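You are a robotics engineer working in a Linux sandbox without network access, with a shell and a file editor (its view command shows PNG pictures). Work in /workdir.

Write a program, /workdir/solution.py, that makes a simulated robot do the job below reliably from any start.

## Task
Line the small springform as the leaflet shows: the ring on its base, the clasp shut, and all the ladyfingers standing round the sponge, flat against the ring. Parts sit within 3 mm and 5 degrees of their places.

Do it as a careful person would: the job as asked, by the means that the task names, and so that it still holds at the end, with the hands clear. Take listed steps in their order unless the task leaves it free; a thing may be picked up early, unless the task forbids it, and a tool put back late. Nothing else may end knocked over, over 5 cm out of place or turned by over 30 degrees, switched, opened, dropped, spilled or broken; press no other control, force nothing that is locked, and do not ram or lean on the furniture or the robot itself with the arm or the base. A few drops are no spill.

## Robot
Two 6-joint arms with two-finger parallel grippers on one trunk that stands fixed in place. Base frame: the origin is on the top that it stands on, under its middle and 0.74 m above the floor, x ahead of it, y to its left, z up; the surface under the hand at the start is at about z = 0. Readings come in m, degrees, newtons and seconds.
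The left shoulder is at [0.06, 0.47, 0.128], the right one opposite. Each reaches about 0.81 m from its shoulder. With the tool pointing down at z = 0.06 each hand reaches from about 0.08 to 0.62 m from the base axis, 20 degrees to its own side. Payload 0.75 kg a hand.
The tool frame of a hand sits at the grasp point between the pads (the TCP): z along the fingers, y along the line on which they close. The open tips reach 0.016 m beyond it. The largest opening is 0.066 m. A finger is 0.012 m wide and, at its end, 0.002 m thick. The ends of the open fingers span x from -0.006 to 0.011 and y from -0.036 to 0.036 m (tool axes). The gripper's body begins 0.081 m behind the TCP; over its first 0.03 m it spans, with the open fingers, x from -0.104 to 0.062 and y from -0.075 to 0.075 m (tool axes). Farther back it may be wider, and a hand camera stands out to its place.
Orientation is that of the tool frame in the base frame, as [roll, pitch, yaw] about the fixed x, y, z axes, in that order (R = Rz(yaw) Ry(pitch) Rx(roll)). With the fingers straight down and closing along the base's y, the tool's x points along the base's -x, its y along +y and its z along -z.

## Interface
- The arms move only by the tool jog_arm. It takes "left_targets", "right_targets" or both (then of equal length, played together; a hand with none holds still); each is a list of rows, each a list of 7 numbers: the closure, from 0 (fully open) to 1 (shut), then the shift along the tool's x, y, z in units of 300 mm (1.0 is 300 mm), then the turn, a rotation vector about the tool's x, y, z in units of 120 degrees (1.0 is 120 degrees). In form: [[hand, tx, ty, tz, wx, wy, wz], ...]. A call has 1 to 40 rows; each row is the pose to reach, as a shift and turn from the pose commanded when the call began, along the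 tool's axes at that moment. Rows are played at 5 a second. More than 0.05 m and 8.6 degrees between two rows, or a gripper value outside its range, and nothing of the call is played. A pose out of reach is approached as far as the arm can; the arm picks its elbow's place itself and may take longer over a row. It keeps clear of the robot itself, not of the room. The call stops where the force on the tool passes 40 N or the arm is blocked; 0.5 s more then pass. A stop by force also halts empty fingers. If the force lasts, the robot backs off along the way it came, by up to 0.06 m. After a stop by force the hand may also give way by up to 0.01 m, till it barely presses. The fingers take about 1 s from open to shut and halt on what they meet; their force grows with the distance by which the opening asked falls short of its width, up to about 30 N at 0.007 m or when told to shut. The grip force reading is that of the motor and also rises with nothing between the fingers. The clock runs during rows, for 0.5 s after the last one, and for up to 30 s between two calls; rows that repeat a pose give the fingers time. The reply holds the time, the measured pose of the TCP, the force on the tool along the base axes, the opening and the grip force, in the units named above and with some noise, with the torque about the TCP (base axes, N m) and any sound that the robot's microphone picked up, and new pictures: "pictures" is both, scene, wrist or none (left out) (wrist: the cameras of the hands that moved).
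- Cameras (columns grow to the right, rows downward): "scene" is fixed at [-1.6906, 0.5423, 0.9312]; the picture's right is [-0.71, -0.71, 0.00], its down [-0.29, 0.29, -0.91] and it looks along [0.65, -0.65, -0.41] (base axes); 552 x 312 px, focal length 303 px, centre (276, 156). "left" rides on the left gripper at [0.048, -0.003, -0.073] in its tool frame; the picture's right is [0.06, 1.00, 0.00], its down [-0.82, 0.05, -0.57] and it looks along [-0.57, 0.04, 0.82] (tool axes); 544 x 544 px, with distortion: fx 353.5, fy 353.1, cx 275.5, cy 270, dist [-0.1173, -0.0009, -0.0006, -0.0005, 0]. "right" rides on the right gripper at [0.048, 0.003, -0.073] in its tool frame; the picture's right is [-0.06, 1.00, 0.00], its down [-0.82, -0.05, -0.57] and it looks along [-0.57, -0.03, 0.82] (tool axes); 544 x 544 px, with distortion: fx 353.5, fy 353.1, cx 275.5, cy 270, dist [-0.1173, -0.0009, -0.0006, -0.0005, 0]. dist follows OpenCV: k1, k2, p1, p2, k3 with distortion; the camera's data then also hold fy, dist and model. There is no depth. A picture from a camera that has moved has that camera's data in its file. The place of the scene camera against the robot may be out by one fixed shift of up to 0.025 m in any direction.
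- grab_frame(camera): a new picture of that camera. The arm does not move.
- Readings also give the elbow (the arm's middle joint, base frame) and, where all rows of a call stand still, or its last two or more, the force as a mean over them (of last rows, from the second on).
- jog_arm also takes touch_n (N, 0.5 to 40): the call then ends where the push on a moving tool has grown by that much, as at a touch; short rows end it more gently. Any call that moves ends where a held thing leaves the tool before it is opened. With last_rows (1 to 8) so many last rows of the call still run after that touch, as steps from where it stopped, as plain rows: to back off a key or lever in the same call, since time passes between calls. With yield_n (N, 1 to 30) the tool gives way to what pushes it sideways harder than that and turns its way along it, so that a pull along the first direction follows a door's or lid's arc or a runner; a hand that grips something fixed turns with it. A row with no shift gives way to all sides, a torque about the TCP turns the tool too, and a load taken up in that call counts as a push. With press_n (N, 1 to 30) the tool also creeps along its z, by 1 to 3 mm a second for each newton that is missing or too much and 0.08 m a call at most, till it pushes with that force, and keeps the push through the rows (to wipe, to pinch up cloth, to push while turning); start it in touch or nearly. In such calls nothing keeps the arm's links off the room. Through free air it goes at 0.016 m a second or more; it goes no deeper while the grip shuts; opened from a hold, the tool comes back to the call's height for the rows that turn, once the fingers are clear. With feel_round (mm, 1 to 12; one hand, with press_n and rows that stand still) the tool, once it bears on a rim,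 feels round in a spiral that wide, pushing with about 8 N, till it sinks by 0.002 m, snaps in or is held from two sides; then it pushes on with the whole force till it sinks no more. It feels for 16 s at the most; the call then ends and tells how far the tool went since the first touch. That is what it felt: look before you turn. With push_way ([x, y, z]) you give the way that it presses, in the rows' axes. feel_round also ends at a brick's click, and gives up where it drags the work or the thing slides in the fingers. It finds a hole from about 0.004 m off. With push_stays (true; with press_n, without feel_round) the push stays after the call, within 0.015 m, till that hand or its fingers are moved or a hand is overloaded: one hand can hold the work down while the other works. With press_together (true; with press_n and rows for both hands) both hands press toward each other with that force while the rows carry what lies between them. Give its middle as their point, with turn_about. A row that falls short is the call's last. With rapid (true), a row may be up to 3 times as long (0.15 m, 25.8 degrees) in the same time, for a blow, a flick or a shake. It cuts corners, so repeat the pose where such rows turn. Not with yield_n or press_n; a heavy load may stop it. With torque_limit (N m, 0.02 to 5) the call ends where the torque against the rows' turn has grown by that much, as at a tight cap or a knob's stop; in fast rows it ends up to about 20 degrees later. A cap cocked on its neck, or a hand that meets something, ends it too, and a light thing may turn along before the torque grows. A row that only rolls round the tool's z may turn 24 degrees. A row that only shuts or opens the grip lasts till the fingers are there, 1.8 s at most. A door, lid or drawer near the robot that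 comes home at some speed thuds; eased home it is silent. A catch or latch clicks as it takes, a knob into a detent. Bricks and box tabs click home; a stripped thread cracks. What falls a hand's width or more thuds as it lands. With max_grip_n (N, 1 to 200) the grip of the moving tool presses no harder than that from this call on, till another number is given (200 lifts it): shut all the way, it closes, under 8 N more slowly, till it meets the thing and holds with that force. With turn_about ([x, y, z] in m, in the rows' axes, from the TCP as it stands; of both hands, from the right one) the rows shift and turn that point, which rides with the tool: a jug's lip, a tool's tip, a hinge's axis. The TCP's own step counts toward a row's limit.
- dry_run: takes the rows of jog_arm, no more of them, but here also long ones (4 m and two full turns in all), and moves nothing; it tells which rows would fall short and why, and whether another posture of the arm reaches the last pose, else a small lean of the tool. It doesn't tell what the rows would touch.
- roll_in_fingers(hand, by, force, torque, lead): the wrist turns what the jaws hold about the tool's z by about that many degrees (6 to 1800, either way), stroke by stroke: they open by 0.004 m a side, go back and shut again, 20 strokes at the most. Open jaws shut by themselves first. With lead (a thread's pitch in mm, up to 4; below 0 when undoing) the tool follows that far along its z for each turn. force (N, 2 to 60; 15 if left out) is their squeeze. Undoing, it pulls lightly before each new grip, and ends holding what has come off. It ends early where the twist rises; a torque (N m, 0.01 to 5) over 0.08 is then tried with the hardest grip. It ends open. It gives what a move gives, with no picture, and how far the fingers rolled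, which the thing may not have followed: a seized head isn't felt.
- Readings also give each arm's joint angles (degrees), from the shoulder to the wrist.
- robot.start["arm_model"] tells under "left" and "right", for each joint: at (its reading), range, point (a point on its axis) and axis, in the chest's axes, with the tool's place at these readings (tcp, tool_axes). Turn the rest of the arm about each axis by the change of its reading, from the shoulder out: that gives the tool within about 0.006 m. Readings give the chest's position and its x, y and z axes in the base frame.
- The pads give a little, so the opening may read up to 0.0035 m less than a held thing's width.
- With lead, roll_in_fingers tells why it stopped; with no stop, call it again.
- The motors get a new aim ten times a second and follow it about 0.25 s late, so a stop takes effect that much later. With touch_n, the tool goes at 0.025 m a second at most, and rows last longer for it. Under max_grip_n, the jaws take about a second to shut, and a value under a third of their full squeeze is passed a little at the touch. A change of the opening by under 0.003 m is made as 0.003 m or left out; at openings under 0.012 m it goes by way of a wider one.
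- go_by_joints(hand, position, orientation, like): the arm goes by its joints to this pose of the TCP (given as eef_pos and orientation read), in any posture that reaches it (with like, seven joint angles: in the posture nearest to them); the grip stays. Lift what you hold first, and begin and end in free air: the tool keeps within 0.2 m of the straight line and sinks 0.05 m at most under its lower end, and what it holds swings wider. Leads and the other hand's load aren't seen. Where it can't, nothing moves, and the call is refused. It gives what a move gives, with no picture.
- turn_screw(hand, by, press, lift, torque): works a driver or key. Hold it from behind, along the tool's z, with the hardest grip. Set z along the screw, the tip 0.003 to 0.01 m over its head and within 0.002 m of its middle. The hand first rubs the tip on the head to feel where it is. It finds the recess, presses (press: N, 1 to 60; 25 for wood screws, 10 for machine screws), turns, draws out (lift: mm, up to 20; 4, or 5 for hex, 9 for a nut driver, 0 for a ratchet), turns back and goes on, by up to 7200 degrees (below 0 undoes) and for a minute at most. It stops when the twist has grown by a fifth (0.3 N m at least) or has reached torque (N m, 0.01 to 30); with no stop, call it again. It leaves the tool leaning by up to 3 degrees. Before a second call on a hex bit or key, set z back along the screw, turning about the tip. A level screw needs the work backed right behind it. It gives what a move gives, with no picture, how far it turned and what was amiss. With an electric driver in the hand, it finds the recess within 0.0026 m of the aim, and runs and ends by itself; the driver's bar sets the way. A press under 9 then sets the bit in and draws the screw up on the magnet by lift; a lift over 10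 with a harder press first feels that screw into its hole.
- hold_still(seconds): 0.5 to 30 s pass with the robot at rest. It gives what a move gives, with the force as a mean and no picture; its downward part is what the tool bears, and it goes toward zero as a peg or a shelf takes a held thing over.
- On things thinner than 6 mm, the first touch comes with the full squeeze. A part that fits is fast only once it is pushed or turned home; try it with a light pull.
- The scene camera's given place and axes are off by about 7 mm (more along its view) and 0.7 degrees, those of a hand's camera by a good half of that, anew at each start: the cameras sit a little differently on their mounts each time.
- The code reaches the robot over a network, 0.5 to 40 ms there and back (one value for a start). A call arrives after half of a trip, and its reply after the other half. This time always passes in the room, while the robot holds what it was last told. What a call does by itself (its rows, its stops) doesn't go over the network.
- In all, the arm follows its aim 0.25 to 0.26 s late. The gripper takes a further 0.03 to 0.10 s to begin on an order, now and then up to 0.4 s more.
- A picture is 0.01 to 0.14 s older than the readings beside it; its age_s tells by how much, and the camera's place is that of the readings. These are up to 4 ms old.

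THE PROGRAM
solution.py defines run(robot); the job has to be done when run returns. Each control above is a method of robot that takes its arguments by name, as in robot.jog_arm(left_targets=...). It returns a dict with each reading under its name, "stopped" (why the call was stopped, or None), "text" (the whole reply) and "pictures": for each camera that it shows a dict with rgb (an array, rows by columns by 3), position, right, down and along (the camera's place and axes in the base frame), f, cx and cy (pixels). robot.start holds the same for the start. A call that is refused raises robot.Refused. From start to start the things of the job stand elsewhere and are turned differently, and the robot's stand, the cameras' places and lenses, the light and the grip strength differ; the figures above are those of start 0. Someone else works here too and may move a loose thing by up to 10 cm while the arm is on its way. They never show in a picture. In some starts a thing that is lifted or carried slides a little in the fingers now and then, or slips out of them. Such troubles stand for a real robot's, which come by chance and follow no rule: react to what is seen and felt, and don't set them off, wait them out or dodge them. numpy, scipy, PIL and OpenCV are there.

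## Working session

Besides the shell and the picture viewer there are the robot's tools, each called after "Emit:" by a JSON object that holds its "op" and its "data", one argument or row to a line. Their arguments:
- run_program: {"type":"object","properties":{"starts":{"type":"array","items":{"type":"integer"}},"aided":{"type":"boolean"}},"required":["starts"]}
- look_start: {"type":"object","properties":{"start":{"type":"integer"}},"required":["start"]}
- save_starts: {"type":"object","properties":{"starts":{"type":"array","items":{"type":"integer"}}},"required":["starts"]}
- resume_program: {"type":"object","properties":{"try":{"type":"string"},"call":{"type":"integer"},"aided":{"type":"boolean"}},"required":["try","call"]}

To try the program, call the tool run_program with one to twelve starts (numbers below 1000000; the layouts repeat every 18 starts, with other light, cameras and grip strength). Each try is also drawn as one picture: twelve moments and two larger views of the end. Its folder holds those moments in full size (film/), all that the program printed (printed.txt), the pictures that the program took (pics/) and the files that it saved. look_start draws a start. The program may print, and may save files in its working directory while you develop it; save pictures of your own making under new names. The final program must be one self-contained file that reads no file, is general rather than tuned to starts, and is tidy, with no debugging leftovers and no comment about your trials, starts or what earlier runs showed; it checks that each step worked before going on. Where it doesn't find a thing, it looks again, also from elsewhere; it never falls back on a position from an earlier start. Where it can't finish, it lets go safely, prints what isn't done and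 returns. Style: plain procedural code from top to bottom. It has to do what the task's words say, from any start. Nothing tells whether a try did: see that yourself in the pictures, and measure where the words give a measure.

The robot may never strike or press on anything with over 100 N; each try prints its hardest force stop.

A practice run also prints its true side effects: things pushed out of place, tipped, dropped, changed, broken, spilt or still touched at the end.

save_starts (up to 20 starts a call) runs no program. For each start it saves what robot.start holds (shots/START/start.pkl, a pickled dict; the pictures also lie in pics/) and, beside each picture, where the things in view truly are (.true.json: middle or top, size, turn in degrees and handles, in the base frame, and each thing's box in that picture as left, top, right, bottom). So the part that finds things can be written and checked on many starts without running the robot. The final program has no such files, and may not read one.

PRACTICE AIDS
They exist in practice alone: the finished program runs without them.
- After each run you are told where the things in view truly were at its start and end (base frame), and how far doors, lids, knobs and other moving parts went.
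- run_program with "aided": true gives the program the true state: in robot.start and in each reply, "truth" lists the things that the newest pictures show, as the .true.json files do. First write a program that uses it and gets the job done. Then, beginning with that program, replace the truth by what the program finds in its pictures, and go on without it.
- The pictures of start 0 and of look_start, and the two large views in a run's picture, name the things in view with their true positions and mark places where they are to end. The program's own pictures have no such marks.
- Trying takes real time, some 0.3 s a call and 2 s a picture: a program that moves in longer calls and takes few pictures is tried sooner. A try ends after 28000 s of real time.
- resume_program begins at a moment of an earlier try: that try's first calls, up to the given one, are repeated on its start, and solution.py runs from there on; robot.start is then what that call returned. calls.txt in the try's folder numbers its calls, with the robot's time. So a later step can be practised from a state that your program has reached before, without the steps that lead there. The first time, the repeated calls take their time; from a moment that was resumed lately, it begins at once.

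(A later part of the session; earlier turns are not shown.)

```bash
cd /workdir; cat dev/p2_vision.py
```

```text
# ---------------------------------------------------------------- outlines of the parts
# An outline is a list of (points, tangents, colour) in the part's own frame, seen from the eye.
# It runs anticlockwise round the part; colour weighs red, green and blue so that their sum rises
# on the way out of the part. ANY accepts every change.

WARMER, COOLER, DARKER, LIGHTER, ANY = (1, 0, -1), (-1, 0, 1), (-1, 0, 0.3), (0.5, 0.5, 0), (0, 0, 0)


def circle(radius, z, count=120):
    angle = np.arange(count) * 2 * np.pi / count
    return (np.c_[radius * np.cos(angle), radius * np.sin(angle), np.full(count, float(z))],
            np.c_[-np.sin(angle), np.cos(angle), np.zeros(count)])


def arc(eye, radius, z, colour, facing=(-9, 9), rounding=0.0):
    """The part of a round edge over which the eye leans outward by a slope within facing."""
    points, tangents = circle(radius, z)
    slope = (points[:, :2] @ eye[:2] / radius - radius) / max(eye[2] - z, 1)
    keep = (slope > facing[0]) & (slope <= facing[1])
    points = points + rounding * unit(np.cross(tangents, eye - points))
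    return points[keep], tangents[keep], colour


def line(begin, end, count, colour, inset=0.05):
    begin, end = np.array(begin, float), np.array(end, float)
    part = np.linspace(inset, 1 - inset, count)[:, None]
    return begin + part * (end - begin), np.tile(unit(end - begin), (count, 1)), colour


def base_outline(eye):
    return [arc(eye, FLANGE_RADIUS, FLANGE_TOP - 0.3, WARMER, (-9, 0)),
            arc(eye, FLANGE_RADIUS, 1.4, WARMER, (0, 9)),
            arc(eye, SPONGE_RADIUS - 6.2, SPONGE_TOP - 4.6, COOLER, (-9, -0.05), 6.5)]


def ring_outline(eye):
    top = RING_HEIGHT - 1.2
    edges = [arc(eye, BEAD_RADIUS, top, WARMER, (-9, -0.03), BEAD), arc(eye, BEAD_RADIUS, top, ANY, (0.05, 9), -BEAD)]
    if parent.get("ring") != "base":
        edges += [arc(eye, RING_INSIDE, 0, DARKER, (-9, -0.05)), arc(eye, RING_INSIDE + 1.7, 0.5, LIGHTER, (0.1, 9))]
    return edges


def lever_outline():
    sides = [((8, -1.4), (42, -1.4), 10), ((42.5, -0.2), (49.6, -0.2), 4), ((49.6, -0.2), (49.6, 3.7), 4),
             ((49.6, 3.7), (42, 3.7), 4), ((42, 1.4), (8, 1.4), 10)]
    return [line((*begin, 9), (*end, 9), count, ANY, 0.15) for begin, end, count in sides]


def rack_outline(eye):
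    corners = np.array([(1, -1), (1, 1), (-1, 1), (-1, -1), (1, -1)]) * RACK_HALF
    edges = []
    for begin, end in zip(corners, corners[1:]):
        along = end - begin
        slope = unit(np.array([along[1], -along[0]])) @ (eye[:2] - begin) / eye[2]
        z = 0 if slope > 0 else RACK_FLOOR
        points, tangents, colour = line((*begin, z), (*end, z), int(np.linalg.norm(along) / 4), WARMER, 0.02)
        above = points[:, :2] + (eye - points)[:, :2] * (SOCKET_TOP - z) / (eye[2] - z)
        keep = ~np.all(np.abs(above[:, None] - SOCKETS) < (14, 19.5), axis=2).any(axis=1)
        edges.append((points[keep], tangents[keep], colour))
    return edges


def sockets_outline():
    corners = np.array([(7, -16), (7, 16), (-7, 16), (-7, -16), (7, -16)])
    return [line((*begin, SOCKET_TOP), (*end, SOCKET_TOP), 2, ANY, 0.3)
            for socket in SOCKETS for begin, end in zip(corners + socket, corners[1:] + socket)]


def biscuit_mesh():
    cap, angle = np.meshgrid(np.linspace(0, np.pi / 2, 8), (np.arange(40) + 0.5) * np.pi / 20)
    across = [np.sign(part) * np.abs(part) ** 0.855 for part in (np.cos(angle), np.sin(angle))]
    end = np.stack([(9.9 + 4.1 * np.cos(cap)) * across[0], (3.4 + 1.68 * np.cos(cap)) * across[1],
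                    28.2 + 11.8 * np.sin(cap)], -1).reshape(-1, 3)
    return np.vstack([end, end * (1, 1, -1)])


BISCUIT_MESH = biscuit_mesh()


def biscuit_outline(name, eye):
    toward = unit(eye)
    right = unit(np.cross((0.3, 0.9, 0.1), toward))
    rays = BISCUIT_MESH - eye
    seen = np.c_[rays @ right, rays @ np.cross(toward, right)] / -(rays @ toward)[:, None]
    hull = cv2.convexHull((seen * 1000).astype(np.float32), returnPoints=False)[:, 0]
    hull = np.r_[hull, hull[0]]
    run = np.r_[0, np.cumsum(np.linalg.norm(np.diff(seen[hull], axis=0), axis=1))]
    count = int(np.clip(run[-1] * 110, 40, 120))
    where = np.interp((np.arange(count) + 0.5) / count * run[-1], run, np.arange(len(hull)))
    begin, end = BISCUIT_MESH[hull[where.astype(int)]], BISCUIT_MESH[hull[where.astype(int) + 1]]
    points = begin + (where % 1)[:, None] * (end - begin)
    points[:, :2] *= 1 - 0.057 * np.maximum(0, 1 - (points[:, 2:] / 30) ** 2)
    keep = points[:, 2] > (-18 if parent[name] == "rack" else -50)
    return [(points[keep], unit(end - begin)[keep], ANY)]


def finger_corners(hand, side):
    """Along a finger's outline: up its ridge, the ridge's end, both ends of the tip, up its far edge."""
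    corners = np.array([(13.7, 13.1, -9.8), (9.05, 1.2, 15.2), (9.05, 0, 15.2), (-1.05, 0, 15.2), (-15.4, 3.9, -24.8)])
    return (corners + (0, width[hand] / 2, 0)) * (1, side, 1)


def fingers_outline(hand):
    edges = []
    for side in (1, -1):
        corners = finger_corners(hand, side)
        edges += [line(*corners[[k, k + 1][::side]], 14, LIGHTER, 0.12) for k in (0, 2, 3)]
    return edges


def outline(name, eye):
    if name in BISCUITS:
        return biscuit_outline(name, eye)
    if name.endswith("fingers"):
        return fingers_outline(parent[name])
    if name == "lever":
        return lever_outline()
    if name == "rack":
        return rack_outline(eye) + sockets_outline()
    return base_outline(eye) if name == "base" else ring_outline(eye)


def solids(name):
    """Upright oval tubes that block the view: half axes, bottom, top and the share that is hollow."""
    if name in BISCUITS:
        return [(15.5, 6.3, -40, 41, 0)]
    if name == "ring":
        return [(65.5, 65.5, 0, RING_HEIGHT + 0.5, 0.92)]
    if name == "base":
        return [(49, 49, 0, SPONGE_TOP, 0)]
    return []


def own_solids(name):
    return {"ring": [(62.6, 62.6, 1, RING_HEIGHT - 4, 0.99)], "base": [(47.3, 47.3, 0, 24, 0), (60, 60, 0, 9, 0)]}.get(name, [])


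def blocked(eye, points, solid):
    half_x, half_y, bottom, top, hollow = solid
    rise = eye[2] - points[:, 2] + 1e-6
    ends = np.clip(np.sort([(bottom - points[:, 2]) / rise, (top - points[:, 2]) / rise], axis=0), 0, 1)
    start, ray = points[:, :2] / (half_x, half_y), (eye - points)[:, :2] / (half_x, half_y)
    nearest = np.clip(-np.sum(start * ray, 1) / (np.sum(ray * ray, 1) + 1e-9), *ends)
    least, first, last = (np.linalg.norm(start + part[:, None] * ray, axis=1) for part in (nearest, *ends))
    return (ends[1] > ends[0]) & (least < 1) & (np.maximum(first, last) > hollow)


# ---------------------------------------------------------------- pictures

def picture_pose(picture):
    turn = Rotation.from_matrix(np.c_[picture["right"], picture["down"], picture["along"]])
    return pose(np.array(picture["position"]) * 1000, turn.as_rotvec())


def project(view, points):
    """The pixels of points that are given in the camera's axes."""
    x, y = np.moveaxis(points[..., :2] / np.maximum(points[..., 2:], 1), -1, 0).clip(-3, 3)
    k1, k2, p1, p2, k3 = view["dist"]
    square = np.minimum(x * x + y * y, 2.2)
    scale = 1 + square * (k1 + square * (k2 + square * k3))
    return np.stack([view["cx"] + view["f"] * (x * scale + 2 * p1 * x * y + p2 * (square + 2 * x * x)),
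                     view["cy"] + view["fy"] * (y * scale + 2 * p2 * x * y + p1 * (square + 2 * y * y))], -1)


def sample(image, pixels):
    grid = pixels.reshape(len(pixels), -1, 2).astype(np.float32)
    return cv2.remap(image, grid, None, cv2.INTER_LINEAR).reshape(pixels.shape[:-1] + image.shape[2:])


def in_camera(view, name, state=belief):
    return inverse(camera_pose(view["hand"], state)) @ place_of(name, state)


def clear_part(view, fingers=True):
    """A mask of the picture without its border and the fingers."""
    mask = np.zeros(view["rgb"].shape[:2], np.uint8)
    mask[4:-4, 4:-4] = 1
    for side in (1, -1) if fingers else ():
        corners = finger_corners(view["hand"], side)
        back = np.linspace(0, 1, 8)[:, None]
        edge = np.vstack([corners[1] + 2.7 * back[::-1] * (corners[0] - corners[1]), corners[2],
                          corners[3] + 1.9 * back * (corners[4] - corners[3]), (-25, 90 * side, -60)])
        polygon = [project(view, apply(in_camera(view, view["hand"]), edge)).astype(np.int32)]
        cv2.fillPoly(mask, polygon, 0)
        cv2.polylines(mask, polygon, True, 0, 9)
    return mask


def view_of(picture, hand):
    """Make a picture ready for matching. The further the arm has moved, the less its slack is known."""
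    joints[hand] = backward(hand, picture_pose(picture) @ inverse(mount[hand]))
    kept = np.exp(-np.linalg.norm(joints[hand] - last_look[hand]) / (40 * DEG) - 0.02)
    slack = INDEX[hand][SLACK]
    belief[slack] *= kept
    spread[slack, :] *= kept
    spread[:, slack] *= kept
    spread[slack, slack] += (1 - kept ** 2) * SLACK_SIGMA ** 2
    last_look[hand] = joints[hand]
    view = dict(picture, hand=hand, image=picture["rgb"].astype(np.float32))
    warmth = cv2.blur(view["image"] @ np.float32(WARMER), (5, 1))
    view["grain"] = 0.74 * np.median(np.abs(warmth[2:] - warmth[:-2])) + 0.05
    view["clear"] = clear_part(view)
    return view


def look(robot, hand):
    return view_of(robot.grab_frame(camera=hand)["pictures"][hand], hand)


def visible_outline(view, name):
    """The points, tangents and colours of a thing's outline that nothing hides."""
    frame, place = in_camera(view, name), place_of(name)
    eye = inverse(frame)[:3, 3]
    edges = outline(name, eye)
    points, tangents = (np.vstack([edge[k] for edge in edges]) for k in (0, 1))
    colours = np.vstack([np.tile(edge[2], (len(edge[0]), 1)) for edge in edges])
    pixels = project(view, apply(frame, points))
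    if name.endswith("fingers"):
        keep = sample(clear_part(view, fingers=False), pixels) > 0
    else:
        keep = (sample(view["clear"], pixels) > 0) & (apply(frame, points)[:, 2] > 20)
        for other in parent:
            into = inverse(place_of(other)) @ place
            for solid in own_solids(name) if other == name else solids(other):
                keep &= ~blocked(apply(into, eye), apply(into, points), solid)
    return points[keep], tangents[keep], colours[keep]


def visible_edges(view, name):
    """A thing's outline in the picture: pixels, outward normals, colours, pixels per mm, and how
    far each point moves along its normal when the thing shifts and turns."""
    pieces = [visible_outline(view, name)]
    for rider in riders(name)[1:] if name == "rack" else ():
        into = relative(rider, name)
        points, tangents, colours = (part[::2] for part in visible_outline(view, rider))
        pieces.append((apply(into, points), tangents @ into[:3, :3].T, colours))
    points, tangents, colours = (np.vstack(part) for part in zip(*pieces))
    frame = in_camera(view, name)
    pixels = project(view, apply(frame, points))
    shifts = np.stack([project(view, apply(frame, points + step)) - pixels for step in np.eye(3) * 0.01], 1) / 0.01
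    along = unit(np.einsum("nk,nkp->np", tangents, shifts))
    normals = np.c_[-along[:, 1], along[:, 0]]
    slopes = np.einsum("nkp,np->nk", shifts, normals)
    return pixels, normals, colours, np.linalg.norm(slopes, axis=1), np.c_[slopes, np.cross(points, slopes)]


def contrast(change):
    return np.hypot(0.65 * change.mean(-1), change @ WARMER)


def edge_profiles(view, pixels, normals, colours, reach):
    """Offsets along the normals, and how sharply the colour changes at each; over 1 is an edge."""
    offsets = np.arange(-reach - 1, reach + 1.1, 0.5)
    across = pixels[:, None] + offsets[:, None] * normals[:, None]
    along = (normals[:, ::-1] * (1, -1))[:, None]
    shades = np.mean([sample(view["image"], (across + step * along).clip(0, len(view["image"]) - 1))
                      for step in (-2.4, -1.2, 0, 1.2, 2.4)], 0)
    change = (shades[:, 4:] - shades[:, :-4]) / 2
    strength = np.where(colours.any(1)[:, None], np.einsum("nsc,nc->ns", change, colours).clip(0), contrast(change))
    return offsets[2:-2], strength / (2.0 * view["grain"] + 0.008 * shades[:, 2:-2].mean(2))


def nearest_edges(view, pixels, normals, colours, reach):
    """How far off each point's edge lies, and whether it has one."""
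    offsets, strength = edge_profiles(view, pixels, normals, colours, reach + 0.5)
    before, middle, after = strength[:, :-2], strength[:, 1:-1], strength[:, 2:]
    peaks = (middle >= before) & (middle > after) & (middle > 1)
    best = np.arange(len(pixels)), np.argmax(peaks * middle * np.exp(-(offsets[1:-1] / reach) ** 2), 1)
    fraction = (before - after)[best] / np.minimum((before - 2 * middle + after)[best], -1e-6)
    return offsets[1:-1][best[1]] + 0.25 * fraction.clip(-1, 1), peaks[best]


def best_guess(view, edges, doubt):
    """Of many poses within the doubt, the one whose outline lies on the most edges."""
    pixels, normals, colours, _, slopes = edges
    sigma = np.sqrt(np.einsum("ni,ij,nj->n", slopes, doubt, slopes).max())
    if sigma < 2:
        return np.zeros(6)
    reach = int(min(3 * sigma + 2, 70))
    offsets, strength = edge_profiles(view, pixels, normals, colours, reach)
    root, dice, best = np.linalg.cholesky(doubt + 1e-12 * np.eye(6)), np.random.default_rng(0), np.zeros((1, 6))
    for scatter in (1.2, 0.5, 0.25, 0.12):
        blur = max(1.0, 0.4 * sigma * scatter)
        merit = cv2.GaussianBlur(strength ** 2 / (strength ** 2 + 4), (int(blur * 3) * 2 + 1, 1), blur)
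        tries = np.resize(best, (1500, 6)) + scatter * dice.standard_normal((1500, 6))
        where = np.rint(2 * (tries @ root.T @ slopes.T + reach)).astype(int).clip(0, len(offsets) - 1)
        score = merit[np.arange(len(pixels)), where].mean(1) * np.exp(-0.01 * np.sum(tries ** 2, 1))
        best = tries[np.argsort(-score)[:20]]
    return root @ best[0]


def fit(view, name, share=0.6, least=12, within=40.0):
    """Match a thing's outline to the picture, seeking it within about so many mm. If that share of
    the outline lies on edges, update the belief and return the share, else return 0."""
    edges = visible_edges(view, name)
    if len(edges[0]) < least:
        return 0
    before, back = belief.copy(), inverse(in_camera(view, name))
    effect = np.zeros((6, len(belief)))
    for part in {view["hand"], *carriers(name)}:
        for k in INDEX[part]:
            change = back @ in_camera(view, name, belief + 1e-5 * (np.arange(len(belief)) == k))
            effect[:, k] = change[[0, 1, 2, 2, 0, 1], [3, 3, 3, 1, 2, 0]] / 1e-5
    gain = spread @ effect.T
    doubt = effect @ gain + 1e-12 * np.eye(6)
    nearby = inverse(inverse(doubt) + np.diag([1, 1, 0, 0, 0, 100 ** 2]) / within ** 2)
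    pull = np.linalg.solve(doubt, best_guess(view, edges, (nearby + nearby.T) / 2))
    for reach in (5, 3, 2, 2):
        belief[:] = before + gain @ pull
        pixels, normals, colours, scale, slopes = visible_edges(view, name)
        if len(pixels) < least:
            belief[:] = before
            return 0
        offsets, found = nearest_edges(view, pixels, normals, colours, reach + int(np.median(scale) / 2))
        offsets += slopes @ doubt @ pull
        noise = np.hypot(0.6, 0.3 * scale)
        for tolerance in (reach, reach / 2, reach / 3):
            miss = (offsets - slopes @ doubt @ pull) / noise
            weights = found / noise ** 2 / (1 + (miss / tolerance) ** 2) / max(1, found.sum() / 100)
            information = slopes.T * weights @ slopes
            blend = inverse(np.eye(6) + information @ doubt)
            pull = blend @ (slopes.T * weights) @ offsets
    on_edges = np.mean(found & (np.abs(miss) < 1.3))
    if on_edges < share or pull @ doubt @ pull > 45:
        belief[:] = before
        return 0
    belief[:] = before + gain @ pull
    spread[:] -= gain @ blend @ information @ gain.T
    spread[:] = (spread + spread.T) / 2
    return on_edges


def search(view, name, middle, span):
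    """The likeliest poses of a thing that stands on the table within span of the middle."""
    ticks = np.arange(-span - 130, span + 131, 2.0)
    x, y = np.meshgrid(middle[0] + ticks, middle[1] + ticks)
    yaws = np.arange(-177, 0, 3) * DEG if name == "rack" else [0.0]
    scores, count = np.zeros((len(yaws),) + x.shape, np.float32), 0
    for points, tangents, colour in outline(name, np.array([0, 0, 300.0])):
        if not len(points):
            continue
        pixels = project(view, apply(in_camera(view, None), np.dstack([x, y, 0 * x + points[:, 2].mean()])))
        shade = cv2.GaussianBlur(sample(view["image"] @ np.float32(colour), pixels), (0, 0), 1)
        rise = np.dstack(np.gradient(shade)[::-1]) * cv2.erode(sample(view["clear"], pixels), np.ones((5, 5)))[..., None]
        rise /= np.linalg.norm(rise, axis=2, keepdims=True) + 4
        for score, yaw in zip(scores, yaws):
            kernel = np.zeros((131, 131, 2), np.float32)
            cells = np.rint(apply(flat(0, 0, 0, yaw), points) / 2).astype(int) + 65
            np.add.at(kernel, (cells[:, 1], cells[:, 0]), apply(flat(0, 0, 0, yaw - np.pi / 2), tangents)[:, :2])
            score += sum(cv2.filter2D(rise[..., k], -1, kernel[..., k]) for k in (0, 1))
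        count += len(points)
    scores *= (np.hypot(x - middle[0], y - middle[1]) < span) / count
    poses = []
    while scores.max() > 0.08 and len(poses) < 3:
        k, row, column = np.unravel_index(scores.argmax(), scores.shape)
        poses.append(flat(x[row, column], y[row, column], 0, yaws[k]))
        scores *= np.hypot(x - x[row, column], y - y[row, column]) > 15
    return poses


def lever_pose(angle):
    """The lever on the ring when it stands open by this angle."""
    return flat(*CLASP_PIVOT, np.pi + angle)


def find_in(view, name, middle, span):
    """Find the base, the ring or the rack anew in this picture."""
    memory = remember()
    for frame in search(view, name, middle, span):
        attach(name, None, frame, (40, 40, 0.2), (0.05, 0.05, 10))
        if fit(view, name, least=60, within=3):
            return True
        recall(memory)
    return False


def find_lever(view, turn, angles):
    """Find the lever, open by one of these angles, on a ring that may have turned by up to turn."""
    edges = lever_outline()
    points, tangents = (np.vstack([edge[k] for edge in edges]) for k in (0, 1))
    outward = 0.9 * np.cross(tangents, (0, 0, 1))
    yaws = np.arange(-turn, turn, 0.5) * DEG
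    frames = np.array([in_camera(view, "ring") @ flat(0, 0, 0, yaw) for yaw in yaws])
    warmth, scores = view["image"] @ np.float32(WARMER), []
    for angle in angles:
        outside, inside = (project(view, np.array([apply(frame, points + side * outward)
                                                   for frame in frames @ lever_pose(angle * DEG)])) for side in (1, -1))
        rise = (sample(warmth, outside) - sample(warmth, inside)) * sample(view["clear"], inside)
        scores.append(np.sum(rise / (np.abs(rise) + 12), 1))
    row, column = np.unravel_index(np.argmax(scores), np.shape(scores))
    memory = remember()
    attach("ring", parent["ring"], relative("ring", parent["ring"]) @ flat(0, 0, 0, yaws[column]),
           (1, 1, 0.2) if parent["ring"] else (20, 20, 0.2), (0.05, 0.05, 2))
    attach("lever", "ring", lever_pose(angles[row] * DEG), 0.1, (0.1, 0.1, 2))
    if fit(view, "ring", within=0.2) and fit(view, "lever", least=24, within=0.2):
        return True
    recall(memory)
    return False


def clasp_angle():
    return wrap(heading(relative("lever", "ring")) - np.pi)
```

```bash
cd /workdir; cat dev/p3_find.py dev/p4_pan.py
```

```text
# ---------------------------------------------------------------- looking round

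def begin(robot):
    """Take the first readings, and learn from the fingers how the cameras sit."""
    belief[:], spread[:] = 0, 0
    parent.clear()
    take_readings(robot.start)
    for hand in HANDS:
        picture = robot.start["pictures"][hand]
        spread[INDEX[hand], INDEX[hand]] = ARM_SIGMA ** 2
        mount[hand] = inverse(forward(hand, joints[hand])) @ picture_pose(picture)
        last_look[hand], opening[hand], sag[hand] = joints[hand], FULL_OPENING, JOINT_SAG
        aim[hand] = forward(hand, joints[hand] - JOINT_SAG)
        attach(hand + " fingers", hand, np.eye(4), 0.1, 0.1)
        fit(view_of(picture, hand), hand + " fingers")


def need(condition, complaint):
    if not condition:
        raise Trouble(complaint)


def spot(name):
    return place_of(name)[:3, 3]


def held_by(hand):
    return next((name for name in ["ring"] + BISCUITS if parent.get(name) == hand), None)


def within_reach(hand, goal):
    """The goal, drawn toward the shoulder if it is too far off."""
    back = flat(*(5 * unit(shoulder(hand)[:2] - goal[:2, 3])))
    for _ in range(20):
        if np.linalg.norm(wrist_of(hand, reading_for(hand, goal))) < MAX_STRETCH - 2:
            break
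        goal = back @ goal
    return goal


def rise(robot, hand, height):
    here = tool_pose(hand)
    if here[2, 3] < height - 8:
        move(robot, hand, within_reach(hand, raised(here, height - here[2, 3])), 15)


def travel(robot, hand, goal, height=CRUISING_HEIGHT):
    """Go to a pose by way of a height that clears everything on the table."""
    rise(robot, hand, height)
    if goal[2, 3] < height - 8:
        move(robot, hand, within_reach(hand, raised(goal, height - goal[2, 3])))
    move(robot, hand, goal)


def park(robot, hand):
    travel(robot, hand, pointing_down(290, -440 * SIDE[hand], 230, 0))


def viewpoint(hand, point, distance, yaw=None):
    """A tool pose from which the camera sees the point, from as nearly above as the arm allows."""
    outward = bearing(point - shoulder(hand))
    for pitch in np.array([-17, -12, -6, 0, 6, 12, 20, 30, 40]) * DEG:
        for turn in (outward if yaw is None else yaw, outward):
            frame = pointing_down(0, 0, 0, turn, pitch)
            frame[:3, 3] = point - apply(frame @ mount[hand], distance * unit(np.array([0, -0.33, 1])))
            if in_reach(hand, frame, 4):
                return frame
    raise Trouble("the %s camera cannot be brought over %s" % (hand, np.round(point)))


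def look_at(robot, hand, point, distance, yaw=None):
    rise(robot, hand, CRUISING_HEIGHT)
    if not held_by(hand):
        opening[hand] = FULL_OPENING
    travel(robot, hand, viewpoint(hand, np.array(point, float), distance, yaw))
    return look(robot, hand)


def find(robot, hand, name):
    """Look for a thing where it last was, then over one part of the table after another."""
    for x, y in [spot(name)[:2] for known in parent if known == name and not parent[name]] + SEARCH_PLACES[name]:
        if find_in(look_at(robot, hand, (x, y, 0), 330), name, (x, y), 180):
            return
    raise Trouble("the %s was not found" % name)


def see_pan(view, moved=0.3):
    loosen("base", (moved, moved, 0), (0, 0, moved / 2))
    return any([fit(view, "base", least=20), fit(view, "ring", least=20)])


def survey_pan(robot, hand, angles):
    """Find the pan anew, and how its clasp is turned."""
    outward = bearing(spot("base") - shoulder(hand))
    for turn in (0, 70, -70):
        view = look_at(robot, hand, spot("base"), 290, outward + turn * DEG)
        if not (see_pan(view, 3) or find_in(view, "base", spot("base"), 130)):
            find(robot, hand, "base")
        elif find_lever(view, 180, angles):
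            return view
    raise Trouble("the clasp was not found")


# ---------------------------------------------------------------- the ring and its clasp

def pinch(x, y, z, yaw, pitch=0.0):
    """The tool pose that has the middle of the pads at this point."""
    return pointing_down(x, y, z, yaw, pitch) @ pose((-PAD_MIDDLE, 0, 0))


def wall_grip(azimuth, side, pitch=0.0, radius=RING_INSIDE + 0.7):
    """A pose astride the ring's wall, in the ring's frame."""
    return flat(0, 0, 0, azimuth) @ pinch(radius, 0, WALL_GRIP_HEIGHT, side * np.pi / 2, pitch)


def ring_seat():
    """Where the ring is to sit, with its clasp where the left hand can work it."""
    return flat(*spot("base")[:2], FLANGE_TOP, bearing(shoulder("left") - spot("base")) + 125 * DEG)


def choose_wall_grip(hand, ring_poses, azimuths):
    for pitch in (0, 15, 30):
        for azimuth in azimuths:
            for side in (-1, 1):
                hold = wall_grip(azimuth * DEG, side, pitch * DEG)
                if all(in_reach(hand, raised(ring @ hold, 45), 6) for ring in ring_poses):
                    return hold
    raise Trouble("the ring cannot be taken within the %s arm's reach" % hand)


def take_ring(robot):
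    find(robot, "left", "ring")
    outward = bearing(spot("ring") - shoulder("left"))
    for turn in (0, 70, -70):
        view = look_at(robot, "left", spot("ring"), 280, outward + turn * DEG)
        need(fit(view, "ring") or find_in(view, "ring", spot("ring"), 130), "the ring has been moved")
        if find_lever(view, 180, np.arange(78, 91, 2)):
            break
    else:
        raise Trouble("the clasp was not found")
    hold = choose_wall_grip("left", [place_of("ring"), ring_seat()], (-150, -170, -40, 160, -15))
    opening["left"] = 30
    travel(robot, "left", raised(place_of("ring") @ hold, 45))
    for height in (28, 0):
        need(fit(look(robot, "left"), "ring"), "the ring has been moved")
        move(robot, "left", raised(place_of("ring") @ hold, height), 8)
    need(fit(look(robot, "left"), "ring"), "the ring has been moved")
    grip(robot, "left", 0)
    need(0.8 < width["left"] < 6, "the ring is not between the fingers")
    attach("ring", "left", relative("ring", "left"), 1.5, 1.5)


def see_held_ring(robot):
    view = look(robot, "left")
    for slide in (0.3, 4):
        loosen("ring", slide, slide)
        if width["left"] > 0.8 and fit(view, "ring"):
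            fit(view, "lever")
            return view
    raise Trouble("the ring has slipped")


def lower_ring(robot):
    """Carry the ring over the base and lower it, looking at both after each step."""
    rise(robot, "left", WALL_GRIP_HEIGHT + 50)
    see_held_ring(robot)
    for height in (45, 30, 20, 11, 4, -2):
        held = relative("ring", "left")
        move(robot, "left", raised(ring_seat(), height) @ inverse(held), 15 if height > 40 else 5, held[:3, 3])
        view = see_held_ring(robot)
        if height > 10 and not fit(view, "base"):
            find(robot, "left", "base")
            raise Trouble("the base has been moved")
    grip(robot, "left", 18)
    attach("ring", "base", relative("ring", "base"), 2, 2)
    rise(robot, "left", 110)


def ring_is_seated():
    ring = relative("ring", "base")
    return np.linalg.norm(ring[:3, 3] - (0, 0, FLANGE_TOP)) < 2.5 and lean(ring) < 2 * DEG


def set_ring_on_base(robot):
    if "base" not in parent:
        find(robot, "left", "base")
    if parent.get("ring") != "left":
        take_ring(robot)
    lower_ring(robot)
    see_pan(look(robot, "left"), 1)
    need(see_pan(look_at(robot, "left", spot("base"), 240)) and ring_is_seated(), "the ring does not sit on the base")
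    ring = relative("ring", "base")
    attach("ring", "base", flat(*ring[:2, 3], FLANGE_TOP, heading(ring)), (0.5, 0.5, 0.1), (0.05, 0.05, 2))


def come_astride(robot, hand, hold, gap, angles):
    """Bring the open fingers down on both sides of the pan's wall."""
    opening[hand] = gap
    travel(robot, hand, raised(place_of("ring") @ hold, 45), 95)
    view = look(robot, hand)
    need(see_pan(view), "the pan has been moved")
    if len(angles):
        need(find_lever(view, 8, angles), "the clasp was not found")
    move(robot, hand, raised(place_of("ring") @ hold, 28), 8)
    need(see_pan(look(robot, hand)), "the pan has been moved")
    move(robot, hand, place_of("ring") @ hold, 8)
    need(relative(hand, "ring")[2, 3] < hold[2, 3] + 4, "the fingers did not get down beside the wall")


def lever_push(angle, spin):
    """Tool pose and opening with one finger behind the lever and the other just inside the wall."""
    touch = apply(lever_pose(angle), (37, 1.5, 0))
    radius = np.hypot(*touch[:2])
    gap = radius - RING_INSIDE + 5
    return wall_grip(bearing(touch) + 6.5 / radius - spin, 1, 0, radius - gap / 2), gap


def swing_lever(robot):
    """Push the lever round till it snaps over. The ring turns along a little, and the hand follows it."""
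    start = clasp_angle()
    come_astride(robot, "left", *lever_push(start, -6 * DEG), start / DEG + np.arange(-4, 5, 2))
    for angle in np.linspace(start, 12 * DEG, 8)[1:]:
        hold, opening["left"] = lever_push(angle, 0.22 * (start - angle))
        move(robot, "left", place_of("ring") @ hold, 4)
    grip(robot, "left", opening["left"] + 6)
    rise(robot, "left", 100)
    view = look(robot, "left")
    need(see_pan(view, 4) and find_lever(view, 40, ANY_ANGLE), "the clasp was not found")
    need(clasp_angle() < 12 * DEG, "the lever did not swing over")


def shut_clasp(robot):
    """Swing the lever to the wall, then pinch its end against the wall till it clicks."""
    survey_pan(robot, "left", ANY_ANGLE)
    sounds.clear()
    if clasp_angle() > 12 * DEG:
        swing_lever(robot)
    come_astride(robot, "left", pinch(-32.5, -63.5, WALL_GRIP_HEIGHT, -17 * DEG), 38, NEARLY_SHUT)
    grip(robot, "left", 0, rows=6)
    grip(robot, "left", 34)
    rise(robot, "left", 100)
    view = look(robot, "left")
    need(see_pan(view, 2) and find_lever(view, 12, NEARLY_SHUT), "the clasp was not found")
    clicked = any("click" in sound for sound in sounds)
    need(clasp_angle() < (5 if clicked else 1) * DEG, "the clasp did not click shut")


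# ---------------------------------------------------------------- sliding the pan to the right hand

def room_at(points):
    """How far a pan standing at these points is from the rack and from the robot's post."""
    beside = np.abs((points - spot("rack")[:2]) @ place_of("rack")[:2, :2]) - RACK_HALF
    return np.minimum(np.linalg.norm(beside.clip(0), axis=-1) - FLANGE_RADIUS,
                      np.linalg.norm(points, axis=-1) - POST_CLEARANCE)


def plan_slide():
    """A way with one bend to a free spot that both hands reach."""
    start = spot("base")[:2]
    grid = np.mgrid[130:341:10, -160:161:10].reshape(2, -1).T.astype(float)
    left, right = (np.linalg.norm(grid - shoulder(hand)[:2], axis=1) for hand in HANDS)
    merit = 4 * room_at(grid).clip(None, 30) - (right - 420).clip(0) - 2 * (left - 570).clip(0)
    goal = grid[np.argmax(merit - 0.05 * np.linalg.norm(grid - start, axis=1))]
    parts = np.linspace(0.1, 1, 10)[:, None, None]
    room = room_at(np.vstack([start + parts * (grid - start), goal + parts * (grid - goal)])).min(0)
    length = np.linalg.norm(grid - start, axis=1) + np.linalg.norm(grid - goal, axis=1)
    return grid[np.argmax(10 * room.clip(None, 30) - length)], goal


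def bring_pan(robot):
    """Slide the pan by its wall till the right hand reaches all round it."""
    if "rack" not in parent:
        find_rack(robot)
    if np.linalg.norm((spot("base") - shoulder("right"))[:2]) > PAN_REACH:
        park(robot, "right")
        survey_pan(robot, "left", NEARLY_SHUT)
        stops = [flat(x, y, FLANGE_TOP - 1, heading(place_of("ring"))) for x, y in plan_slide()]
        nearest = (bearing(shoulder("left") - stops[-1][:3, 3]) - heading(stops[-1])) / DEG
        azimuths = sorted(range(-55, 225, 10), key=lambda azimuth: abs(wrap((azimuth - nearest) * DEG)))
        come_astride(robot, "left", choose_wall_grip("left", [place_of("ring")] + stops, azimuths), 18, ())
        grip(robot, "left", 0)
        hold, base = relative("left", "ring"), relative("base", "left")
        try:
            for stop in stops:
                start = tool_pose("left")[:3, 3]
                way = (stop @ hold)[:2, 3] - start[:2]
                for part in np.linspace(1, 0, int(np.linalg.norm(way) / 40) + 2)[1:]:
                    move(robot, "left", flat(*(-part * way)) @ stop @ hold, 8)
        finally:
            base = tool_pose("left") @ base
            attach("base", None, flat(*base[:2, 3], 0, heading(base)), (3, 3, 0.2), (0.05, 0.05, 3))
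            loosen("ring", (1, 1, 0), 0)
        grip(robot, "left", 18)
        rise(robot, "left", 110)
        need(see_pan(look(robot, "left")), "the pan did not slide along")
    park(robot, "left")
```

```bash
cd /workdir; cat dev/p5_line.py; cat dev/mk.py dev/dbg.py dev/har.py dev/off.py
```

```text
# ---------------------------------------------------------------- the ladyfingers

def socket_pose(name):
    return flat(*SOCKETS[BISCUITS.index(name)], RACK_FLOOR + BISCUIT_HALF[2], np.pi / 2)


def find_rack(robot):
    first = "rack" not in parent
    find(robot, "right", "rack")
    for name in BISCUITS if first else ():
        attach(name, "rack", socket_pose(name), (0.5, 0.5, 0.2), 0.5)
    need(fit(look_at(robot, "right", spot("rack"), 260, heading(place_of("rack")) + np.pi / 2), "rack"),
         "the rack has been moved")


def biscuit_grip(frame):
    """The tool pose that holds a standing ladyfinger by its faces, with the camera toward the robot."""
    holds = [frame @ pinch(0, 0, BISCUIT_GRIP_HEIGHT, yaw) for yaw in (0, np.pi)]
    return min(holds, key=lambda hold: hold[0, 0] + 0.2 * hold[1, 0] - 3 * in_reach("right", hold, 6))


def slot_pose(azimuth, radius=SLOT_RADIUS):
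    return place_of("ring") @ flat(0, 0, 0, azimuth) @ flat(radius, 0, FLOOR_TOP - FLANGE_TOP + BISCUIT_HALF[2], np.pi / 2)


def in_pan():
    return [name for name in BISCUITS if parent.get(name) == "ring"]


def see_held(view, name):
    for slide in (0.1, 3):
        loosen(name, (slide, 0.1, slide), (0.2, 2 * slide, 0.2))
        if width["right"] > 5 and fit(view, name):
            return
    raise Trouble(name + " has slipped")


def take_biscuit(robot, name):
    opening["right"] = 26
    travel(robot, "right", raised(biscuit_grip(place_of(name)), 45))
    for height in (22, 0):
        view = look(robot, "right")
        need(fit(view, "rack") and fit(view, name), name + " is not where it was")
        move(robot, "right", raised(biscuit_grip(place_of(name)), height), 8)
    grip(robot, "right", 0, BISCUIT_FORCE)
    need(6 < width["right"] < 13, name + " is not between the fingers")
    attach(name, "right", relative(name, "right"), (0.5, 1, 0.3), (1, 0.5, 1))
    rise(robot, "right", CARRYING_HEIGHT)


def stand_biscuit(robot, name, azimuth, aside):
    for height, inward, off in ((90, 3, 1), (52, 3, 1), (36, 1.5, 0.7), (23, 0, 0.4), (11, 0, 0.2), (0, 0, 0)):
        held = relative(name, "right")
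        slot = raised(slot_pose(azimuth + off * aside / SLOT_RADIUS, SLOT_RADIUS - inward * (1 if aside else 0.4)), height)
        goal = min((slot @ flat(0, 0, 0, yaw) @ inverse(held) for yaw in (0, np.pi)),
                   key=lambda frame: -frame[:3, 0] @ biscuit_grip(slot_pose(azimuth))[:3, 0])
        move(robot, "right", goal, 20 if height > 60 else 6, apply(held, (0, 0, -BISCUIT_HALF[2])))
        if height in (90, 52, 23, 0):
            view = look(robot, "right")
            see_held(view, name)
            need(see_pan(view, 0.1) or height < 30, "the pan has been moved")
            check(name)
    grip(robot, "right", 22, BISCUIT_FORCE)
    attach(name, "ring", relative(name, "ring"), (1, 1, 1), 2)
    rise(robot, "right", CRUISING_HEIGHT)
    view = look(robot, "right")
    see_pan(view)
    fit(view, name)
    check(name)


def check(name):
    pass


def line_pan(robot):
    survey_pan(robot, "right", NEARLY_SHUT)
    for k, name in enumerate(BISCUITS):
        take_biscuit(robot, name)
        stand_biscuit(robot, name, (15 + 30 * k - (0.25 * (k - 5) if k < 11 else 0)) * DEG, 3 if k < 11 else 0)


def run(robot):
    begin(robot)
    for step in (set_ring_on_base, shut_clasp, bring_pan, line_pan):
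        step(robot)
    park(robot, "right")
"""mk.py [exp.py|-|final] [run call]"""
import sys,glob,pickle,gzip,base64,zlib
src=''.join(open(f).read() for f in sorted(glob.glob('/workdir/dev/p[0-9]_*.py')))
a=sys.argv[1:]
if a[:1]==['final']: src=src.rstrip()+'\n'
else:
    src+=open('/workdir/dev/dbg.py').read()+open('/workdir/dev/har.py').read()
    if a and a[0]!='-': src+=open(a[0]).read()
    if len(a)>1:
        L=pickle.load(gzip.open(glob.glob('/workdir/runs/'+(a[1].replace('.','_start') if '.' in a[1] else a[1]+'*'))[0]+'/log.pkz')); c=[c for c in L['calls'] if c['no']==int(a[2])+1][0]
        src+='\nSNAPNO=%s\nSNAP=%r\n'%(a[2],base64.b64encode(zlib.compress(pickle.dumps(c['snap']))))
compile(src,'s','exec'); open('/workdir/solution.py','w').write(src)

# ================= development hooks (not part of the final program)
import pickle as _pk, sys as _sys, time as _time, os as _os, traceback as _tb
np.set_printoptions(precision=2,suppress=True,linewidth=220)
DBG=dict(views=[],fits=[],calls=0,t=0,out=None,truth=None)
def say(*a):
    if DBG['out'] is None: DBG['out']=open('say.txt','a')
    print('[c%d v%d t%.0f]'%(DBG['calls'],len(DBG['views'])-1,DBG['t']),*a,file=DBG['out']); DBG['out'].flush()
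def six(F):
    t=twist(F); return '(%.1f %.1f %.1f | %.1f %.1f %.1f)'%(*t[:3],*(t[3:]/DEG))
def desc(F): return '(%.1f %.1f %.1f yaw %.1f lean %.1f)'%(*F[:3,3],heading(F)/DEG,lean(F)/DEG)
def snapshot(): return dict(mem=remember(),tabs={k:dict(globals()[k]) for k in ('joints','width','opening','aim','sag','mount','last_look')})
def restore(s):
    recall(s['mem'])
    for k,v in s['tabs'].items(): globals()[k].clear(); globals()[k].update(v)
_view_of=view_of
def view_of(picture,hand):
    v=_view_of(picture,hand)
    DBG['views'].append(dict(picture=picture,hand=hand,fits=[],call=DBG['calls'],truth=DBG['truth'],tool=tool_pose(hand),snap=snapshot()))
    return v
_fit=fit
def fit(view,name,*a,**k):
    loc={}
    def prof(frame,ev,arg):
        if ev=='return' and frame.f_code is _fit.__code__: loc.update(frame.f_locals)
        return prof
    def tr(frame,ev,arg):
        if frame.f_code is _fit.__code__: frame.f_trace_lines=False; return prof
    p0=visible_edges(view,name)[0]; F0=in_camera(view,name)
    rec=DBG['views'][-1]
    if not rec['fits']: rec['snap']=snapshot()
    _sys.settrace(tr)
    try: ok=_fit(view,name,*a,**k)
    finally: _sys.settrace(None)
    f=dict(name=name,ok=ok,p0=p0,args=(a,k))
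    if 'miss' in loc and len(loc['pixels'])==len(loc['miss']):
        good=loc['found']&(np.abs(loc['miss'])<1.3); f.update(p=loc['pixels'],good=good,place=place_of(name),rel=relative(name,parent[name]),parent=parent[name])
        say('  fit',name,'OK' if ok else 'FAIL','n%d q%.2f chi%.0f'%(len(good),good.mean(),loc['pull']@loc['doubt']@loc['pull']),'d%.1f'%np.linalg.norm((inverse(F0)@in_camera(view,name))[:3,3]),(six if parent[name] in HANDS else desc)(relative(name,parent[name])),parent[name] or '')
    else: say('  fit',name,'unseen',len(p0))
    rec['fits'].append(f); rec['tool']=tool_pose(view['hand'])
    return ok
def overlay(rec,k=1.0,marks=True):
    im=cv2.resize(rec['picture']['rgb'][:,:,::-1],None,fx=k,fy=k,interpolation=cv2.INTER_AREA if k<1 else cv2.INTER_CUBIC)
    for f in rec['fits'] if marks else []:
        if 'p' in f:
            for p,g in zip(f['p'],f['good']): cv2.circle(im,tuple(int(x) for x in ((p+.5)*k-.5)*16),14,((0,255,0) if f['ok'] else (0,255,255)) if g else (0,0,255),-1,cv2.LINE_AA,4)
        if not f['ok']:
            for p in f['p0']: cv2.circle(im,tuple(int(x) for x in ((p+.5)*k-.5)*16),10,(255,0,255),-1,cv2.LINE_AA,4)
    return im

class Spy:
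    def __init__(s,r): s.r=r; s.start=r.start; s.Refused=r.Refused; s.calls=[]; DBG['truth']=r.start.get('truth')
    def __getattr__(s,n):
        def f(**k):
            s.calls.append(dict(n=n,k=k,snap=snapshot(),no=DBG['calls']+1))
            r=getattr(s.r,n)(**k); DBG['calls']+=1; DBG['t']=r.get('time',DBG['t'])
            if r.get('truth'): DBG['truth']=r['truth']
            s.calls[-1]['r']={a:b for a,b in r.items() if a!='pictures'}
            if n!='grab_frame':
                DBG['last']=r
                x=[l for l in r['text'].split('\n') if not l.startswith(('time','left_','right_','chest')) and 'joints allow' not in l]
                if x or r['stopped']: say('!!',r['stopped'],x)
            return r
        return f
_move=move
def move(robot,hand,goal,*a,**k):
    try: _move(robot,hand,goal,*a,**k)
    finally:
        T=tool_pose(hand); tip=k.get('tip',(0,0,FINGERTIP)); r=DBG.get('last',robot.start)
        say('move',hand,goal[:3,3].round(1),'yaw %.0f'%(wrap(heading(goal)+np.pi)/DEG),'err',(apply(T,tip)-apply(goal,tip)).round(1),(twist(T@inverse(goal))[3:]/DEG).round(1),'F',r[hand+'_ft_force'],'w %.1f'%width[hand])
_grip=grip
def grip(robot,hand,*a,**k):
    _grip(robot,hand,*a,**k); r=DBG['last']; say('grip',hand,a,k,'w %.1f'%width[hand],'f',r[hand+'_finger_force'],'F',r[hand+'_ft_force'])
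def tell(*names):
    say('   TRUTH',*['%s %s y%.0f %s;'%(t['name'].split()[-1],[round(x*1000) for x in t['centre']],t.get('yaw',0),t.get('tilt',t.get('now'))) for t in DBG['truth'] or [] if t['name'].split()[-1] in names])
def check(name):
    F=relative(name,'ring'); T=DBG['truth'] or []; r=[t for t in T if t['name'].endswith('pan ring')]; msg=''
    az=bearing(F[:3,3]); ax=flat(0,0,0,-az)[:3,:3]@F[:3,2]
    if r:
        R=inverse(flat(*np.array(r[0]['centre'][:2])*1000,0,r[0]['yaw']*DEG)); B=[(apply(R,np.array(t['centre'])*1000),t) for t in T if t['name']=='ladyfinger']
        if B: p,t=min(B,key=lambda b:np.linalg.norm(b[0]-F[:3,3])); msg='TRUE r %.1f az %.1f z %.0f tilt %s'%(np.hypot(*p[:2]),bearing(p)/DEG,p[2],t['tilt'])
    say('   CHECK',name,'r %.1f az %.1f z %.1f out %.1f tang %.1f yaw %.1f'%(np.hypot(*F[:2,3]),az/DEG,F[2,3]+3,ax[0]/DEG,ax[1]/DEG,wrap(2*(heading(F)-az-np.pi/2))/2/DEG),msg)
_print=print
def print(*a,**k):
    if 'file' not in k: say('PRINT',*a)
    _print(*a,**k)
_run=globals().get('run')
def run(robot):
    spy=Spy(robot)
    try:
        if 'SNAP' in globals():
            import base64,zlib; restore(_pk.loads(zlib.decompress(base64.b64decode(SNAP)))); take_readings(robot.start) if robot.start.get('left_eef_pos') else 0; DBG['calls']=SNAPNO
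        globals().get('experiment',_run)(spy)
    except Exception: say(_tb.format_exc()); _print(_tb.format_exc()[-600:])
    spy.calls.append(dict(n='end',snap=snapshot(),no=DBG['calls']+1))
    for rec in DBG['views']:
        rec['picture']=dict(rec['picture'],rgb=cv2.imencode('.png',rec['picture']['rgb'])[1])
    import gzip
    with gzip.open('log.pkz','wb',1) as f: _pk.dump(dict(views=DBG['views'],calls=spy.calls),f)
import sys,pickle,glob,time,os
src=''.join(open(f).read() for f in sorted(glob.glob('/workdir/dev/p[0-9]_*.py')))+open('/workdir/dev/dbg.py').read()
open('/tmp/all.py','w').write(src)
exec(compile(src,'/tmp/all.py','exec'))
DBG['out']=sys.stdout
from plot import sheet,panel
def show(recs,n=4,k=0.75,H=544,marks=True,labels=None):
    ims=[]
    for i,r in enumerate(recs):
        im=overlay(r,k,marks)[:int(H*k)].copy(); cv2.putText(im,str(labels[i] if labels else i),(3,im.shape[0]-6),0,0.5,(0,255,255),1); ims.append(im)
    sheet(ims,n,'/workdir/pics/a.png')
def load(run):
    import gzip
    L=pickle.load(gzip.open(rundir(run)+'/log.pkz'))
    for v in L['views']: v['picture']['rgb']=cv2.imdecode(v['picture']['rgb'],1)
    return L
def rundir(run): return '/workdir/runs/'+run.replace('.','_start') if '.' in run else glob.glob(f'/workdir/runs/{run}*')[0]
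def runs(*pre): return [os.path.basename(d).replace('_start','.') for p in pre for d in (sorted(glob.glob(f'/workdir/runs/{p}*')) if '.' not in p else [rundir(p)]) if os.path.exists(d+'/log.pkz')]
def mkview(r):
    view=dict(r['picture'],hand=r['hand'],image=r['picture']['rgb'].astype(np.float32)); view['clear']=clear_part(view)
    warmth = cv2.blur(view["image"] @ np.float32(WARMER), (5, 1)); view["grain"] = 0.74 * np.median(np.abs(warmth[2:] - warmth[:-2])) + 0.05
    DBG['views'].append(dict(r,fits=[])); return view
def after(L,r): return [c for c in L['calls'] if c['no']==r['call']+1][0]['snap']
def quiet(): DBG['out']=open('/dev/null','w')
```

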